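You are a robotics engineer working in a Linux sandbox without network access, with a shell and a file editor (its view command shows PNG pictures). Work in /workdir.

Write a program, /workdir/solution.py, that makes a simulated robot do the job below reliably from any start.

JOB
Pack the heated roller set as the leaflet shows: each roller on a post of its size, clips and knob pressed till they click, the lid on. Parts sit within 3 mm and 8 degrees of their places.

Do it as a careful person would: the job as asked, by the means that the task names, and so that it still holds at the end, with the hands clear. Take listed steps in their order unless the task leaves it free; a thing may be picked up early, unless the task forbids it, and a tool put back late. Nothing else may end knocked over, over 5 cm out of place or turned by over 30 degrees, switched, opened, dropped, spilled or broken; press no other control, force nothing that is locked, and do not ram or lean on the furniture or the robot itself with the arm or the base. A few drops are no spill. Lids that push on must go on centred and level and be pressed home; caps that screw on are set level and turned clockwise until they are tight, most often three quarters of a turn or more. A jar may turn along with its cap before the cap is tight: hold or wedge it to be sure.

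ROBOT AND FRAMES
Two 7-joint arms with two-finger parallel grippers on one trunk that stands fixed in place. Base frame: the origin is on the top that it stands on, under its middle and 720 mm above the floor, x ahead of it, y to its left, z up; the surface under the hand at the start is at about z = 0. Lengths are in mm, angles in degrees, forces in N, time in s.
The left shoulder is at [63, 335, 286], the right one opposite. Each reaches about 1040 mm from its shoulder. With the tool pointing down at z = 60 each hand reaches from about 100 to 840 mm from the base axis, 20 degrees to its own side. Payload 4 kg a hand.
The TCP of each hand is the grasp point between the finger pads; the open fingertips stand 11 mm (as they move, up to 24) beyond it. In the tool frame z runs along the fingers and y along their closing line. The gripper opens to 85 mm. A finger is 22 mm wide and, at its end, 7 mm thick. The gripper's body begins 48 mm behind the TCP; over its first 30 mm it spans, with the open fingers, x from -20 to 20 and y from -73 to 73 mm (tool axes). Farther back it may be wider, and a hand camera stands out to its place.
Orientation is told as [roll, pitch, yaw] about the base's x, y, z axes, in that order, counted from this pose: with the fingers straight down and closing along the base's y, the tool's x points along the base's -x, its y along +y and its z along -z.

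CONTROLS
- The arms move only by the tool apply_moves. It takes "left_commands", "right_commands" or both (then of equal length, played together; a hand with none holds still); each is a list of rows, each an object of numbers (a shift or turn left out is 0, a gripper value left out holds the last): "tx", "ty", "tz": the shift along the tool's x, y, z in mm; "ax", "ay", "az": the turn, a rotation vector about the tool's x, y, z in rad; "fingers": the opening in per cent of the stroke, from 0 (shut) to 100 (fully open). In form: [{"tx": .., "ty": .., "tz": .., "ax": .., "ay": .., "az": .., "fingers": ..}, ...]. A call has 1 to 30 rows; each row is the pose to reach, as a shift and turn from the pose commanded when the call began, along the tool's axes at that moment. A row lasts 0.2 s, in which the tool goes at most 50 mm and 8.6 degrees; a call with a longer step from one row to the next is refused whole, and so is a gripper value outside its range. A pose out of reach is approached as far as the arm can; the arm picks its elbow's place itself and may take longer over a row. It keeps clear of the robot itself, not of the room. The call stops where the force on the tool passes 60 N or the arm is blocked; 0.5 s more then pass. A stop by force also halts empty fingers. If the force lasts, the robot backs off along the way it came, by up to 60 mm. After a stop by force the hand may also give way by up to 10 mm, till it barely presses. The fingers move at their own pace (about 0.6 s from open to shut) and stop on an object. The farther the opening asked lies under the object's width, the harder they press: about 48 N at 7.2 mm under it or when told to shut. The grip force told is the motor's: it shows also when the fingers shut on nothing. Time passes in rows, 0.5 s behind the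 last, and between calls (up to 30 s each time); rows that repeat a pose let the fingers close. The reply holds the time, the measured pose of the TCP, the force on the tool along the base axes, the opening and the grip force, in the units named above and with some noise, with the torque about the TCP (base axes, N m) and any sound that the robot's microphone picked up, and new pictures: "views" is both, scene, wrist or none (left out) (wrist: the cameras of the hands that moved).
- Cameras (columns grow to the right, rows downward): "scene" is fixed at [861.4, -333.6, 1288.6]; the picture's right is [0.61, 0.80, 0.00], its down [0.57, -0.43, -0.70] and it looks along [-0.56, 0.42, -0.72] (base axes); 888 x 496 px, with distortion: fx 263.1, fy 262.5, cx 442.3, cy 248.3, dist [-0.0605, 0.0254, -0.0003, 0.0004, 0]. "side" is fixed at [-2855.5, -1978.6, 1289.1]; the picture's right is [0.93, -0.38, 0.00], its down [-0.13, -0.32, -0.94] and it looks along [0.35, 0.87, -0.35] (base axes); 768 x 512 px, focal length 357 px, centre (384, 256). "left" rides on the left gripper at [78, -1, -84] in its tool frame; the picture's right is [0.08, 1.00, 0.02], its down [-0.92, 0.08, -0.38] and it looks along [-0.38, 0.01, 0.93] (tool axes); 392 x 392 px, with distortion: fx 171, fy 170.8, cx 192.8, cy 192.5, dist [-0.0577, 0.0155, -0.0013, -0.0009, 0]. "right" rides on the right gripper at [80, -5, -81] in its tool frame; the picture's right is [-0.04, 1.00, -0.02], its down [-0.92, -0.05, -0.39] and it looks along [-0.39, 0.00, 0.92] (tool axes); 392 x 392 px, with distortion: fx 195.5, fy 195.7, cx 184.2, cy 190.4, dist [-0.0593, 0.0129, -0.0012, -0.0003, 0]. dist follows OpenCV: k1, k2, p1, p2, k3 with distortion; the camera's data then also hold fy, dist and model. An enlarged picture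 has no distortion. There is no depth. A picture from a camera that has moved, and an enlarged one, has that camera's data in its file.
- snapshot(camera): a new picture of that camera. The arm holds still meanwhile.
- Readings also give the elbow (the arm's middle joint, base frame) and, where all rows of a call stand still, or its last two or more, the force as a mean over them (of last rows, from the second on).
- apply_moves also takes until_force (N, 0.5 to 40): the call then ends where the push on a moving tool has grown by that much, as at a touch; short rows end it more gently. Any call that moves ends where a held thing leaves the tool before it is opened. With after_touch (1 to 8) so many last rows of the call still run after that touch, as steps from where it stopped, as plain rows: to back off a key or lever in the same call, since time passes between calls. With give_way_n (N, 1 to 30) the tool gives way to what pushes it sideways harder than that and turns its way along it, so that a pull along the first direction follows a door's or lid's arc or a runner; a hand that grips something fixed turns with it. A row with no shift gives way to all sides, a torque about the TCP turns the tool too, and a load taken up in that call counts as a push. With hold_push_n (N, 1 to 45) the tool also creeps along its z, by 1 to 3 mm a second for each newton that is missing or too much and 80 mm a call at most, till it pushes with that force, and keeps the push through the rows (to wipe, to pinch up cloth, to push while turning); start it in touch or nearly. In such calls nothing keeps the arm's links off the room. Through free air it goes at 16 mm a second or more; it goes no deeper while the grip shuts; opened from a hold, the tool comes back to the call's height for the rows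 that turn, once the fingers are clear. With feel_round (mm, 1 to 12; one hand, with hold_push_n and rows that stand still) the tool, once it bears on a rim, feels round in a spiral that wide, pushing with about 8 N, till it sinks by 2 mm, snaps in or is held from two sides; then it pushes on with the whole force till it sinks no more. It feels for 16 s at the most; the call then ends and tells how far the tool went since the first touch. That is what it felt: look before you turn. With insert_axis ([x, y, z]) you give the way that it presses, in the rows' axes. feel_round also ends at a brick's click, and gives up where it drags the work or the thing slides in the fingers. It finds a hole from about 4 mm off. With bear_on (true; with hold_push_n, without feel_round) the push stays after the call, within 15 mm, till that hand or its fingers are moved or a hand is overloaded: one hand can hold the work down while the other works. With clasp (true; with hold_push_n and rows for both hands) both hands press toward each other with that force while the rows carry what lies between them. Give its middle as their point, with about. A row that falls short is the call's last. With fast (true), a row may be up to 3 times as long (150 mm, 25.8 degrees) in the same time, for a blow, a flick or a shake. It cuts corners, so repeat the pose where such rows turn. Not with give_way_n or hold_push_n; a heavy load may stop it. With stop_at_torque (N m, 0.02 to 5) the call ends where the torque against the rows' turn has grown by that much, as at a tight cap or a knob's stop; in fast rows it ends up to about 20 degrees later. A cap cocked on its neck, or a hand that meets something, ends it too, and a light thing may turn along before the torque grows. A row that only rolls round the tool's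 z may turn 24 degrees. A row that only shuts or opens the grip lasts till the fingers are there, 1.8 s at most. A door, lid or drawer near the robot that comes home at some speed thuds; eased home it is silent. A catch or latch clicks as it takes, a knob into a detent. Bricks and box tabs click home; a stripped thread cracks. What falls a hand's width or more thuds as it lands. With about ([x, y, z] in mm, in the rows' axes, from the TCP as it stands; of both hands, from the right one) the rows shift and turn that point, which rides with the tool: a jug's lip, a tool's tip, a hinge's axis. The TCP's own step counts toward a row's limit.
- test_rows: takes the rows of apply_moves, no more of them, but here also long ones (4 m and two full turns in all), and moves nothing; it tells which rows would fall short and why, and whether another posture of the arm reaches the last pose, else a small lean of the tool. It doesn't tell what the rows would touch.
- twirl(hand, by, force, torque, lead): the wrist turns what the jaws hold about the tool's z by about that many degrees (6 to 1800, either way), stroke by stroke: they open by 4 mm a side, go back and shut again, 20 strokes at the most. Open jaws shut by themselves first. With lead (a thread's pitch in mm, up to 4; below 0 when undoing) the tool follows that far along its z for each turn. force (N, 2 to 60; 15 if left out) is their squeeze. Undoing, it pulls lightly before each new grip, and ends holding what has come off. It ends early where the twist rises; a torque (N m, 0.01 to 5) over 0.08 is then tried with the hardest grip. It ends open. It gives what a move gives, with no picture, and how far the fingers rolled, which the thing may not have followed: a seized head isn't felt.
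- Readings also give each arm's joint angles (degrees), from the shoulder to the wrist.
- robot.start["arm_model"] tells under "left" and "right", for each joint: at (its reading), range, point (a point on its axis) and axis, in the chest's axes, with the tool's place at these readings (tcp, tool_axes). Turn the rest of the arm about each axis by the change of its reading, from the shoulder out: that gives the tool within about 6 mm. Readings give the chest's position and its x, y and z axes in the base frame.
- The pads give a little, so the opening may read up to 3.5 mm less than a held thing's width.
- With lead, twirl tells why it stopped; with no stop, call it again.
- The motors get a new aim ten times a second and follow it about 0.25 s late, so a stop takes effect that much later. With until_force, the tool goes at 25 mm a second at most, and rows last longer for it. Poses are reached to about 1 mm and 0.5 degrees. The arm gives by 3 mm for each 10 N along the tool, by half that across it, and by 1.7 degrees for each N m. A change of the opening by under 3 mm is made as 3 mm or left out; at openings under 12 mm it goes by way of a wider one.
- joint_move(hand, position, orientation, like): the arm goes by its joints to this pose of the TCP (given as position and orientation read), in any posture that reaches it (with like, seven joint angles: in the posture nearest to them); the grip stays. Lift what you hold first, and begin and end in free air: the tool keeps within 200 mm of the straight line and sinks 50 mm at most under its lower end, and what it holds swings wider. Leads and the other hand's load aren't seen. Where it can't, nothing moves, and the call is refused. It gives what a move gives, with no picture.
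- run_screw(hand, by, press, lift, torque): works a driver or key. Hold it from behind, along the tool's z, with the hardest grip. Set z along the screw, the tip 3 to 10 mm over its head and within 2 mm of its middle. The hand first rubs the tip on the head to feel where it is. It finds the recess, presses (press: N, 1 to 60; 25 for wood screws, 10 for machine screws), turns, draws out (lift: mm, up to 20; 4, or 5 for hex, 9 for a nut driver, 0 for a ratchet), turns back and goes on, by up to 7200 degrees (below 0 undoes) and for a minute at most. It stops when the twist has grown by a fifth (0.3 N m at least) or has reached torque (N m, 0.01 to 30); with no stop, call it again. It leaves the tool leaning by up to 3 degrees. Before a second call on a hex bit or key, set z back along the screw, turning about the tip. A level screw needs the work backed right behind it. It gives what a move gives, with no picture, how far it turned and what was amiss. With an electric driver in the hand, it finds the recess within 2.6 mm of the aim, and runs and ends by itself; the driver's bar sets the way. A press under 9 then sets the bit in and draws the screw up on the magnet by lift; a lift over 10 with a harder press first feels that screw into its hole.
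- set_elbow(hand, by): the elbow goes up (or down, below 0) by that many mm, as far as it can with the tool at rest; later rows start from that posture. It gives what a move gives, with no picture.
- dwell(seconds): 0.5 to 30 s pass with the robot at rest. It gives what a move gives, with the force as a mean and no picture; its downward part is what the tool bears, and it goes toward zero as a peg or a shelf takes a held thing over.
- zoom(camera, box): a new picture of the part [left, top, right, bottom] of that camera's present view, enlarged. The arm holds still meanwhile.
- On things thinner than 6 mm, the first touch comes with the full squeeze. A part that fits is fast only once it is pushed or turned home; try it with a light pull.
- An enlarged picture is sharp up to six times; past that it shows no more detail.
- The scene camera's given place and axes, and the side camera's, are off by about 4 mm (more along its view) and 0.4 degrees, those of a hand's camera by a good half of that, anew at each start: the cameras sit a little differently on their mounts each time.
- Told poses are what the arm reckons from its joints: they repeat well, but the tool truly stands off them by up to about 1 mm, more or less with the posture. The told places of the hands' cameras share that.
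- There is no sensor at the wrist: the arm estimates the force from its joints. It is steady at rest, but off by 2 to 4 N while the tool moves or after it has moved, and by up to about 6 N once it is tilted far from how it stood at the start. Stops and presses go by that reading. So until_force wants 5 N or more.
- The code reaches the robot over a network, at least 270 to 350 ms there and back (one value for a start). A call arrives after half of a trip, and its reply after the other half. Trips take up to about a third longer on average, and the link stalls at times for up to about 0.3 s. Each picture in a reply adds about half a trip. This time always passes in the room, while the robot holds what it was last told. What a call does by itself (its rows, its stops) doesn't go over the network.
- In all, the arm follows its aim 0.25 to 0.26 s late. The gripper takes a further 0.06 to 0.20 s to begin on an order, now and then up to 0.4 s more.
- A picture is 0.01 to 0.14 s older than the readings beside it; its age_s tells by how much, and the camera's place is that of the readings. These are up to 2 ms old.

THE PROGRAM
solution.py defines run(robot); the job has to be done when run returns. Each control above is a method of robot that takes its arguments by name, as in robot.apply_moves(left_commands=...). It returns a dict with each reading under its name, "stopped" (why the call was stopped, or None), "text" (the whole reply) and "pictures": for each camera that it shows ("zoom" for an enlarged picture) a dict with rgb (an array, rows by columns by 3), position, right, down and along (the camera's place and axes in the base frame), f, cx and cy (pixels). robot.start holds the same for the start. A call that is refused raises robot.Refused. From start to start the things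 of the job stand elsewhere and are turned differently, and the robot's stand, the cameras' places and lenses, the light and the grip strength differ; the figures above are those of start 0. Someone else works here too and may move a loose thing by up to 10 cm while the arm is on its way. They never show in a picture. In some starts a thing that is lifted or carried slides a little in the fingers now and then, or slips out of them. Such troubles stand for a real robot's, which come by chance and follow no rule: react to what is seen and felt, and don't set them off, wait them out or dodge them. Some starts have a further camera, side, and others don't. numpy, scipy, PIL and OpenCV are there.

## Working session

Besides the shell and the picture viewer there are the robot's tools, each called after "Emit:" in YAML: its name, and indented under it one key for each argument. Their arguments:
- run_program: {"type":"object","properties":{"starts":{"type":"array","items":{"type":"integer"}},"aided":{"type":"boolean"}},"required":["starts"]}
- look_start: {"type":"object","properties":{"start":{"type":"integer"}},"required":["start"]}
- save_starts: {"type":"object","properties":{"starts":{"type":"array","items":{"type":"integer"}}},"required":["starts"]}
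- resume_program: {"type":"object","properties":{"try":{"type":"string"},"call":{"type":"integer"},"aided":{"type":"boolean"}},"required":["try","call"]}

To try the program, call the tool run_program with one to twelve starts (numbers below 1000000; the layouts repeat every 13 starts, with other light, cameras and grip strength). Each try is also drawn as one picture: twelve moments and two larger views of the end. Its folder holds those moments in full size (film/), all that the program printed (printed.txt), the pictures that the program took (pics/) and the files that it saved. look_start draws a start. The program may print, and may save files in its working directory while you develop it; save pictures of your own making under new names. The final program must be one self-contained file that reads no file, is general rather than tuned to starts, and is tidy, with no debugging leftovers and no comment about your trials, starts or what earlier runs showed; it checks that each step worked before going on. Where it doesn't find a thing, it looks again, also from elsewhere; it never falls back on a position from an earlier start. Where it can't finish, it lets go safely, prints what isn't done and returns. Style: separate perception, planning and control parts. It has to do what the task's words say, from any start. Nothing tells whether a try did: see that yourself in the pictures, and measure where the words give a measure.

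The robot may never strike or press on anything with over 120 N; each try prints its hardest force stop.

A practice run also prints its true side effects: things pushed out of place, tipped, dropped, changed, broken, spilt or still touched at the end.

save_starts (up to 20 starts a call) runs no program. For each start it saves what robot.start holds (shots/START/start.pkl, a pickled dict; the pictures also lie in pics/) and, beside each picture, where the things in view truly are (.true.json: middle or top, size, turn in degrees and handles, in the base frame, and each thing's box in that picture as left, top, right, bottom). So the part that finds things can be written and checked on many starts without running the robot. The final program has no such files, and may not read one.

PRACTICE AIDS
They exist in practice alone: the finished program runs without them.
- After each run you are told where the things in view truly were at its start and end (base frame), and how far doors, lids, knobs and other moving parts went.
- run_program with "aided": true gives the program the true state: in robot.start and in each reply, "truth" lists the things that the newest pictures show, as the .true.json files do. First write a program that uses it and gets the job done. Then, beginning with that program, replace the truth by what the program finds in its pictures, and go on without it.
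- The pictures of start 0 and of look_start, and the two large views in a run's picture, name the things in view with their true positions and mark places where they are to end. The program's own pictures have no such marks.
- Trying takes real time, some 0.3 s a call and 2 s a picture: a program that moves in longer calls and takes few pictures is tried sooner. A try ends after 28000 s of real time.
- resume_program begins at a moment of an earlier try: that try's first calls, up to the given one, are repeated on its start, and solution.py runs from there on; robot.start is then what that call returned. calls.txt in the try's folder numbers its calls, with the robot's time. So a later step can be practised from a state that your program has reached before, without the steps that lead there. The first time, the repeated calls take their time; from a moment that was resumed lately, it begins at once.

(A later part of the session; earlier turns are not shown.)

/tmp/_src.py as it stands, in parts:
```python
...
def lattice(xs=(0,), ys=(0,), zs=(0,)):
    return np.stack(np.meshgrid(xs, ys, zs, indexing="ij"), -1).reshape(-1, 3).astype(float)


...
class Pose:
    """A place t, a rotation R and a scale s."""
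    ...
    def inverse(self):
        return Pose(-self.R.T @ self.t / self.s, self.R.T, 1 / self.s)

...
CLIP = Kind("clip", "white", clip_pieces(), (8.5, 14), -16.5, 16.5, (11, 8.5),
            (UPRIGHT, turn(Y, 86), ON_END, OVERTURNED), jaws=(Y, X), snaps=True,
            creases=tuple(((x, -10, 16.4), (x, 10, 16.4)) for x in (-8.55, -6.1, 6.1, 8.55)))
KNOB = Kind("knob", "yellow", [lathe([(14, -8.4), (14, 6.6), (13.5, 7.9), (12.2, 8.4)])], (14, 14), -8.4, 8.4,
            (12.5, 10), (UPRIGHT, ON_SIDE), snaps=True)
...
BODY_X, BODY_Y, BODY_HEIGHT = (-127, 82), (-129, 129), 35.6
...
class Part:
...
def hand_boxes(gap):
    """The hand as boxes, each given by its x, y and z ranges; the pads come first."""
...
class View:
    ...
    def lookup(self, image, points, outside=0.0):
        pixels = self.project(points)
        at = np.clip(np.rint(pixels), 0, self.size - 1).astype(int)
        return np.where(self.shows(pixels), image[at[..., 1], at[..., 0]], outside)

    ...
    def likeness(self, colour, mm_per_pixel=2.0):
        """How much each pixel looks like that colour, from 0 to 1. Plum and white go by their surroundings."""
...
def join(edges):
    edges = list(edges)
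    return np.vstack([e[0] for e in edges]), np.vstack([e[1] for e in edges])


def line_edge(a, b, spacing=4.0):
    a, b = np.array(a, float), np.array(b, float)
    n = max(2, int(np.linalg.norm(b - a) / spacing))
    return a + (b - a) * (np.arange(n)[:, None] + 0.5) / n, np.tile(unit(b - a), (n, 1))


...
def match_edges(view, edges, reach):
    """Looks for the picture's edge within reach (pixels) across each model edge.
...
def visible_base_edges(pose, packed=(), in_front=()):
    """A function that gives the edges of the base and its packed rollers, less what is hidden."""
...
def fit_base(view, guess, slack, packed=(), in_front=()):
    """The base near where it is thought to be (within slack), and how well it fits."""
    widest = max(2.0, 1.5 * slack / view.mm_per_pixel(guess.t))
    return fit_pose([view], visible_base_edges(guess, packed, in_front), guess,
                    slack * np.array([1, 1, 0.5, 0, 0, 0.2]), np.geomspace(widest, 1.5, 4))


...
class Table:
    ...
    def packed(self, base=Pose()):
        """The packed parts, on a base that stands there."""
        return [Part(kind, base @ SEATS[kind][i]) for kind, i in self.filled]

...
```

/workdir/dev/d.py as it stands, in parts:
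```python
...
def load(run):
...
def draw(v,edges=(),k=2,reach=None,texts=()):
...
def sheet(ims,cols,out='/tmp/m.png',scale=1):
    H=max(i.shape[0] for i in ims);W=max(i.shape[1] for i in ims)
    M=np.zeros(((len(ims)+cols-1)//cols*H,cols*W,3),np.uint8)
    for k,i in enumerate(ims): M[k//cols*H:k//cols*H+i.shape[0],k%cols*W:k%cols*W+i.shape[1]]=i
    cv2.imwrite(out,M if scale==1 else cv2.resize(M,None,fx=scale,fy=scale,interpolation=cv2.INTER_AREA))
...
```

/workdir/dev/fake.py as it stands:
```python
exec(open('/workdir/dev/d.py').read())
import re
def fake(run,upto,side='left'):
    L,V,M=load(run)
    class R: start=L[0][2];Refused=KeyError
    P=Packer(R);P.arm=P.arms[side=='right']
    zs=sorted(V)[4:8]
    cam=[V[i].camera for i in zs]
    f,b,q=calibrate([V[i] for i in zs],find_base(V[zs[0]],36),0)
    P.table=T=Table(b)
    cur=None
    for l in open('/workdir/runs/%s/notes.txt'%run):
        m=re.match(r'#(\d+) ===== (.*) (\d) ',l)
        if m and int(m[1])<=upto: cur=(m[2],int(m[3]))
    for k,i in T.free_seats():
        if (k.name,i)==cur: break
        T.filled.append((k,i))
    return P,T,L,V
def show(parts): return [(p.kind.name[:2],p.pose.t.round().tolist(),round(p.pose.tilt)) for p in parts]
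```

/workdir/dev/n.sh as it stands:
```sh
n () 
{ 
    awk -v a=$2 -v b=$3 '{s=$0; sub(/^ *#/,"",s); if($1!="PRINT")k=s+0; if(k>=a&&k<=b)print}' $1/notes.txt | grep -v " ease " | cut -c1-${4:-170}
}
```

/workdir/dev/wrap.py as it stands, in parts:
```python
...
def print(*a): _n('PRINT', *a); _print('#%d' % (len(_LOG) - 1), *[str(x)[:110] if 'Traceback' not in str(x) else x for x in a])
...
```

View /tmp/m.png

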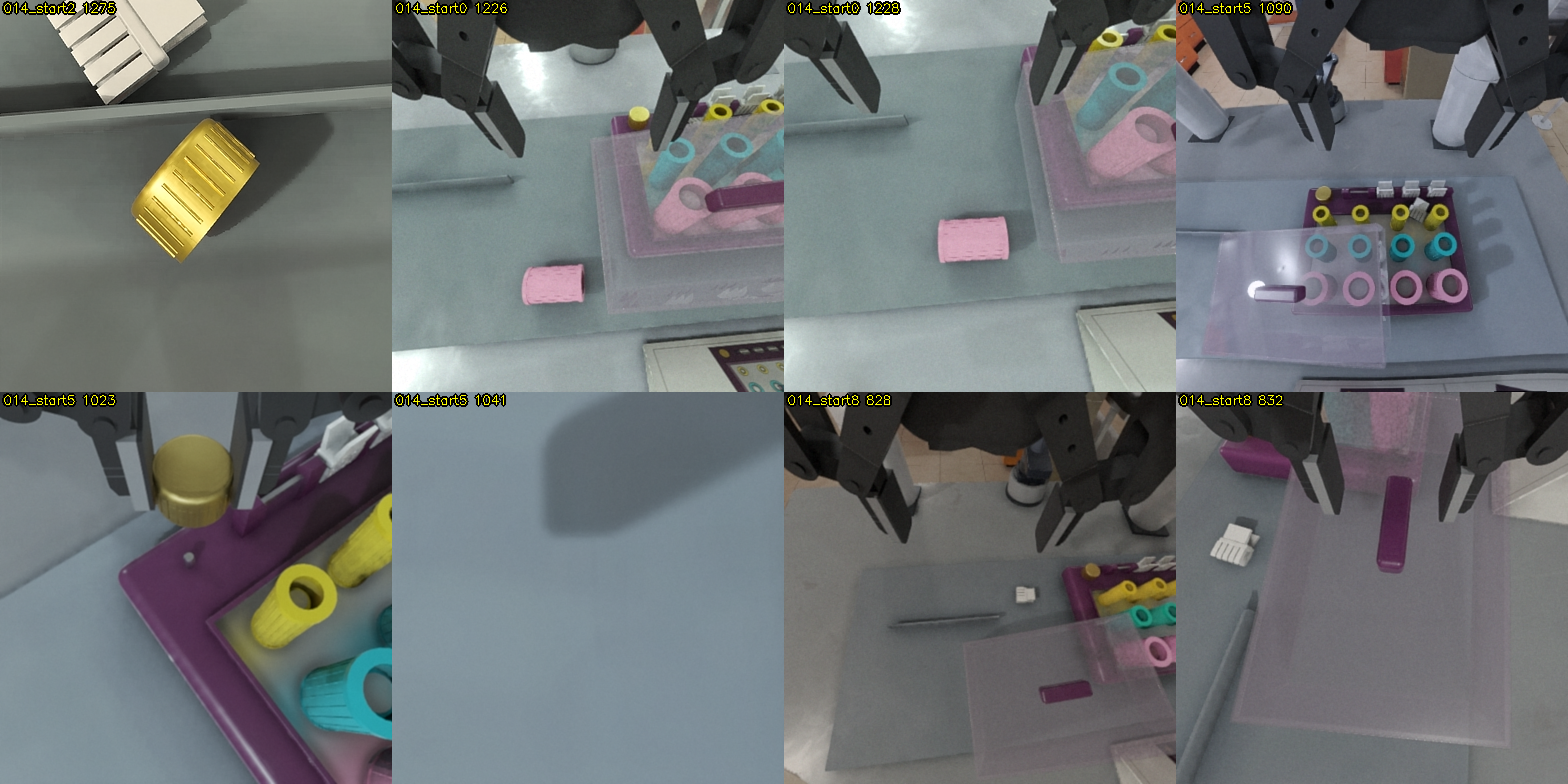

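```bash
cd /workdir/runs && . ../dev/n.sh; n 014_start5 1020 1030 150; echo; n 014_start5 289 312 170 | grep -v -E "drift|survey"; echo; n 014_start0 425 452 190| grep -v -E "drift|survey"; echo; cat 01[234]*/notes.txt | grep -E "^#[0-9]+ base" | awk '{print $NF}' | sort -n | head -20 | tr '\n' ' '; cd ../dev; cat > /tmp/a.py <<'EOF'
exec(open('/workdir/dev/fake.py').read())
P,T,L,V=fake('014_start5',1023,'right');T.filled.remove((CLIP,3))
ims=[]
for i in (1023,1058):
    v=V[i]
    held=Part(KNOB,Pose(v.tool((0,0,19))))
    pose,q=fit_base(v,T.base,1.5,T.packed(),held.pieces);print(pose.t-T.base.t,q)
    e=visible_base_edges(T.base,T.packed(),held.pieces)(v,pose)
    pts,miss,_=match_edges(v,e,2.5)
    ims.append(draw(v,[e,(pts[abs(miss)<0.9],0)],k=2))
sheet(ims,2)
EOF
python /tmp/a.py
```

```text
#1020 gripped -0.473 31.4 [ 1.1 -0.5  1.3]
#1022 held [ 0.02 -0.62 -0.96] [-0.01 -0.    0.01] 0.975
#1023 base [-1.27  0.68  0.18] 0.129 0.496
PRINT Setback with the knob: the base is not where it was
#1023 ===== knob 0 1914.8
#1028 felt [0.4  0.89 1.51] [ 0.7 -1.6  6.7]

#289 ===== small roller 3 545.3
#293 base [-0.07 -0.03  0.06] 0.211 0.969
#302 stray small roller [410.49 331.51  20.85] [ 0.81  0.59 -0.01] 0.908 0.525 | vs truth [ 0.49 -0.49 -0.15] 126.0 90
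#302 aside small roller [410.49 331.51  20.85] 89.68 [398.1  371.02  22.56] 90.0
#304 take small roller [410.32 331.84  20.71] [-0.17  0.33 -0.14] 36.327 89.68 0.517 grasp 35.824 0 9.467 | vs truth [ 0.32 -0.16 -0.29] 126.0 90
PRINT Setback with the small roller: the left hand met something
#306 ===== small roller 3 576.3
#310 base [-0.06 -0.4  -0.22] -0.001 0.967

#425 felt [-0.3  -0.11  0.44] [ 0.1 -2.1  0.7]
#427 ===== small roller 3 860.3
#436 stray small roller [366.62 -57.33  21.58] [ 0. -1.  0.] 0.938 0.658 | vs truth [-1.38  0.67 -0.42] 0.0 90
#436 aside small roller [366.62 -57.33  21.58] 89.815 [344.74   1.42  42.92] 0.0
#438 take small roller [367.53 -57.39  22.39] [ 0.91 -0.06  0.81] -90.139 89.815 0.633 grasp -89.908 25 -1.116 | vs truth [-0.47  0.61  0.39] 0.0 90
#440 felt [-0.06 -0.01 -0.17] [ 1.5 -0.7  1.6]
#441 gripped -1.877 46.9 [0.3 0.3 1.7]
#444 held [ 0.17 -0.58  0.2 ] [-0.04 -0.68 -0.18] 0.936 | vs truth [ 0.24 -0.47 -0.14] -168.0 180
PRINT Setback with the small roller: the small roller cannot be set down as it is held
#444 ===== small roller 3 901.1
#450 felt [ 0.25 -0.17  0.19] [1.3 1.7 3.7]

0.496 0.565 0.569 0.58 0.602 0.603 0.616 0.622 0.623 0.624 0.626 0.627 0.628 0.638 0.638 0.645 0.654 0.654 0.654 0.655 [-0.71  0.75 -0.34] 0.5433070866141733
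[-0.78  0.62 -0.51] 0.49206349206349204
```

View /tmp/m.png

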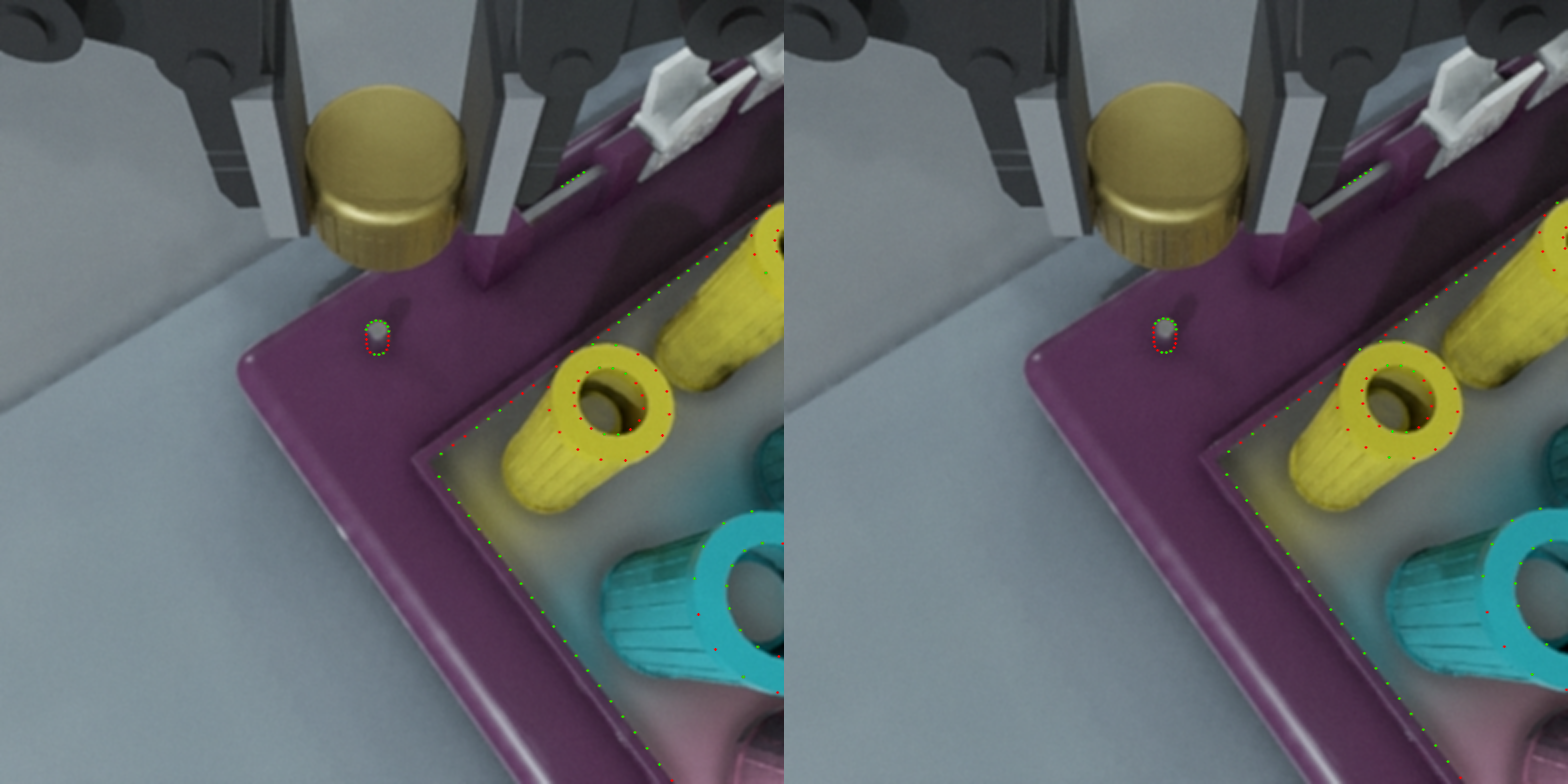

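```bash
cd /workdir/dev; python - <<'EOF'
import pickle
L=pickle.load(open('/workdir/runs/014_start5/log.pkl','rb'))
for i in range(301,310):
    n,kw,r=L[i]
    print(i,n,{k:(len(v),{a:round(b,1) for a,b in v[-1].items() if abs(b)>.04}) if 'comm' in k else v for k,v in kw.items() if k!='box'},*[r.get('left_'+k,'') for k in('position','orientation','contact_force','finger_gap')],r.get('stopped') or '')
for t in L[304][2]['truth']: print(t['name'],t['centre'],t['tilt'])
EOF
grep " cal " ../runs/014_start5/notes.txt; . n.sh; n ../runs/014_start5 310 345 170 | grep -E "aside|stray|take|felt|grip"
```

```text
301 apply_moves {'left_commands': (6, {'tx': 0.1, 'ty': -160.0, 'tz': 0.1, 'fingers': 100.0})} [342.1, 416.8, 153.6] [0.1, 0.0, -179.9] [-0.3, -1.4, 0.7] 85.1 
302 zoom {'camera': 'left'}     
303 apply_moves {'left_commands': (8, {'tx': 68.4, 'ty': 85.6, 'tz': 83.5, 'az': -0.6, 'fingers': 68.1})} [410.2, 331.6, 69.7] [-0.2, 0.0, -144.1] [-1.8, 0.6, 0.6] 58.2 
304 zoom {'camera': 'left'}     
305 apply_moves {'left_commands': (3, {'tx': 0.1, 'ty': -0.3, 'tz': 6.9, 'fingers': 36.4})} [412.2, 329.4, 69.1] [1.0, -0.1, -144.0] [-1.7, -4.1, 13.7] 32.0 
306 apply_moves {'left_commands': (3, {'fingers': 36.4})} [412.3, 329.3, 69.2] [0.9, -0.1, -143.9] [-3.4, -3.1, 14.9] 32.0 
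307 apply_moves {'left_commands': (2, {'ty': 0.1, 'tz': -5.7})} [411.0, 331.7, 69.1] [0.2, 0.0, -143.7] [-1.2, -1.0, 0.5] 31.4 
308 apply_moves {'left_commands': (6, {'ty': 0.3, 'tz': -77.5})} [411.4, 331.8, 146.9] [-0.1, 0.0, -143.7] [-1.6, -0.2, -0.3] 31.4 
309 apply_moves {'left_commands': (7, {'tx': -152.7, 'ty': 79.7, 'tz': -126.8, 'az': 0.6, 'fingers': 100.0})} [335.0, 175.7, 273.3] [-0.2, 0.1, 179.9] [-1.1, -0.4, -0.5] 85.1 
jumbo heated roller [412.0, 256.0, 76.0] 0
jumbo heated roller [421.0, 144.0, 76.0] 0
jumbo heated roller [425.0, 88.0, 76.0] 0
jumbo heated roller [417.0, 200.0, 76.0] 0
large heated roller [362.0, 252.0, 76.0] 0
large heated roller [375.0, 84.0, 76.0] 0
large heated roller [371.0, 140.0, 76.0] 180
large heated roller [367.0, 196.0, 76.0] 0
small heated roller [322.0, 193.0, 76.0] 0
small heated roller [331.0, 82.0, 76.0] 0
small heated roller [327.0, 137.0, 76.0] 0
small heated roller [410.0, 332.0, 21.0] 90
roller set lid [477.0, -221.0, 56.0] 0
butterfly clip [356.0, -135.0, 31.0] 0
butterfly clip [359.0, -183.0, 31.0] 0
butterfly clip [340.0, -226.0, 27.0] 0
#10 cal right [373.21 169.01  46.52] 4.585 0.856
#19 cal left [373.89 168.5   46.66] 4.492 0.853
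#319 stray small roller [410.44 331.59  20.61] [0.81 0.58 0.01] 0.903 0.558 | vs truth [ 0.44 -0.41 -0.39] 126.0 90
#319 aside small roller [410.44 331.59  20.61] 89.244 [434.84 414.03  41.06] 0.0
#321 take small roller [410.28 331.81  20.17] [-0.16  0.22 -0.44] 36.582 89.244 0.592 grasp 35.562 25 4.697 | vs truth [ 0.28 -0.19 -0.83] 126.0 90
#323 felt [0.21 0.55 0.31] [ 0.7 -0.7  2.5]
#324 gripped -1.888 36.2 [ 0.8 -0.9  2.3]
#328 felt [-0.43  0.09  1.  ] [-0.5  0.1  3.8]
#337 take small roller [435.54 414.61  40.03] [-0.05 -0.03 -0.75] -0.0 0.0 0.81 grasp 0.0 0 16.0 | vs truth [0.54 0.61 0.03] -32.0 0
#339 felt [ 0.46  0.19 -0.32] [-0.9 -0.4  0.5]
#340 gripped -0.578 31.1 [-0.4 -0.4  0.7]
#344 felt [-0.22  0.09 -0.26] [-1.1 -1.7  2.2]
```

```bash
cd /workdir/dev; cat > /tmp/a.py <<'EOF'
exec(open('/workdir/dev/fake.py').read())
L,V,M=load('014_start5')
for i in (301,303,305,306,307): print(i,L[i][2]['left_contact_force'],L[i][2]['left_ft_torque'],L[i][2]['left_joint angles'])
ims=[draw(V[304],k=1.5)]
v=V[[i for i in sorted(V) if V[i].kind=='snapshot' and i>=306][0]]
def boxedges(v,box):
    c=v.tool(lattice(*box));return join(line_edge(c[i],c[j],1.5) for i in range(8) for j in range(i) if bin(i^j).count('1')==1)
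ims.append(draw(v,[boxedges(v,b) for b in hand_boxes(v.gap)[:-2:2]],k=2.5))
sheet(ims,2)
EOF
python /tmp/a.py
```

```text
301 [-0.3, -1.4, 0.7] [0.22, -0.26, -0.02] [1.1, 11.9, 21.9, 127.1, -6.7, 42.0, 25.2]
303 [-1.8, 0.6, 0.6] [-0.16, -0.41, -0.16] [15.7, 29.3, 21.5, 123.6, -20.4, 30.4, -14.8]
305 [-1.7, -4.1, 13.7] [-0.44, -0.45, -0.19] [14.2, 29.2, 20.2, 123.9, -21.7, 29.7, -13.5]
306 [-3.4, -3.1, 14.9] [-0.32, -0.39, -0.25] [14.3, 29.3, 20.2, 123.8, -21.7, 29.9, -13.6]
307 [-1.2, -1.0, 0.5] [0.24, -0.35, -0.1] [15.1, 29.4, 21.1, 123.7, -20.9, 30.1, -14.6]
```

View /tmp/m.png

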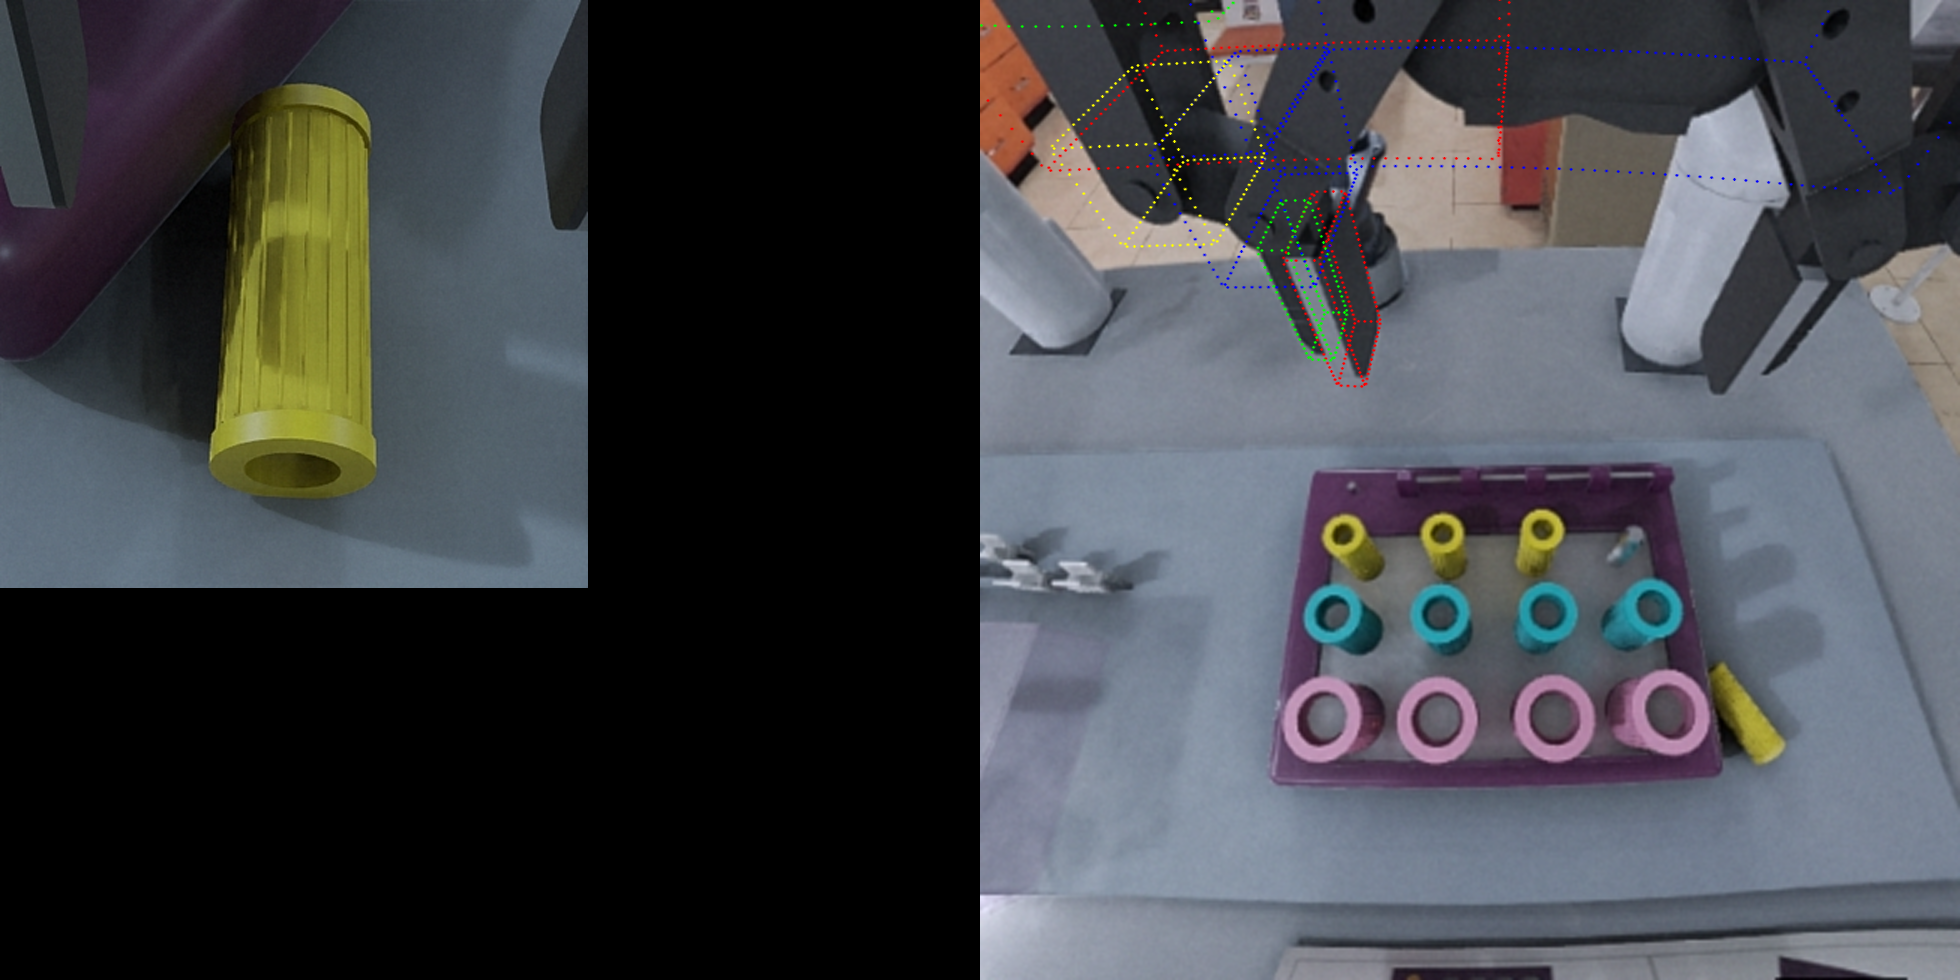

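```bash
cd /workdir/dev; cat > /tmp/a.py <<'EOF'
exec(open('/workdir/dev/fake.py').read())
for run in ('014_start5','013_start3'):
    P,T,L,V=fake(run,30,'left')
    for i in sorted(V)[:10]:
        v=V[i];eye=T.base.inverse(v.camera.t);pu=v.likeness('purple');out=[]
        for ax,s,c in ((1,1,20),(1,-1,20),(0,1,0),(0,-1,-100)):
            d=np.arange(70,160,0.25)*s
            z=-BODY_HEIGHT+2 if eye[ax]*s>135 else -3
            p=np.zeros((len(d),3));p[:,ax]=d;p[:,1-ax]=c;p[:,2]=z
            m=v.lookup(pu,T.base(p))>0.5
            out.append(d[m][-1] if m.any() else 0)
        print(i,eye.round(),out)
EOF
python /tmp/a.py
```

```text
4 [  45. -129.  327.] [np.float64(159.75), np.float64(-133.75), np.float64(81.75), np.float64(-122.75)]
6 [-17.  45. 271.] [np.float64(125.25), np.float64(-117.75), np.float64(81.5), np.float64(-123.0)]
8 [ 30.  -3. 211.] [np.float64(150.0), np.float64(-130.0), np.float64(82.0), np.float64(-120.25)]
10 [-11. -52. 271.] [np.float64(132.5), np.float64(-126.25), np.float64(81.25), np.float64(-122.0)]
13 [ 61.  25. 321.] [np.float64(159.75), np.float64(-132.0), np.float64(83.75), np.float64(-120.5)]
15 [-29. -49. 270.] [np.float64(130.0), np.float64(-128.0), np.float64(159.75), np.float64(-123.75)]
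17 [ 31.  -3. 211.] [np.float64(143.0), np.float64(-132.0), np.float64(82.25), np.float64(-120.25)]
19 [ -8.  54. 271.] [np.float64(133.0), np.float64(-113.5), np.float64(82.5), np.float64(-123.0)]
21 [ 63. 188. 288.] [np.float64(133.25), np.float64(-131.0), np.float64(83.25), np.float64(-122.75)]
23 [ 54. 277. 188.] [0, 0, 0, 0]
4 [ 101. -152.  333.] [np.float64(159.75), np.float64(-134.5), np.float64(86.0), np.float64(-123.0)]
6 [-15.  47. 271.] [np.float64(124.0), np.float64(-115.25), np.float64(83.5), np.float64(-122.25)]
8 [ 29.  -7. 210.] [np.float64(131.75), np.float64(-129.25), np.float64(83.5), np.float64(-121.0)]
10 [-17. -51. 270.] [np.float64(132.75), np.float64(-124.0), np.float64(159.75), np.float64(-123.5)]
13 [124.   8. 332.] [np.float64(159.75), np.float64(-133.75), np.float64(85.75), np.float64(-122.5)]
15 [-25. -52. 270.] [np.float64(131.5), np.float64(-128.25), np.float64(159.25), np.float64(-123.75)]
17 [ 31.  -5. 210.] [np.float64(132.75), np.float64(-127.75), np.float64(83.0), np.float64(-120.25)]
19 [ -7.  49. 270.] [np.float64(133.75), 0, np.float64(159.75), np.float64(-122.75)]
22 [ 61. 192. 290.] [np.float64(131.75), np.float64(-130.75), 0, np.float64(-123.0)]
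24 [129. 278. 189.] [0, 0, 0, 0]
```

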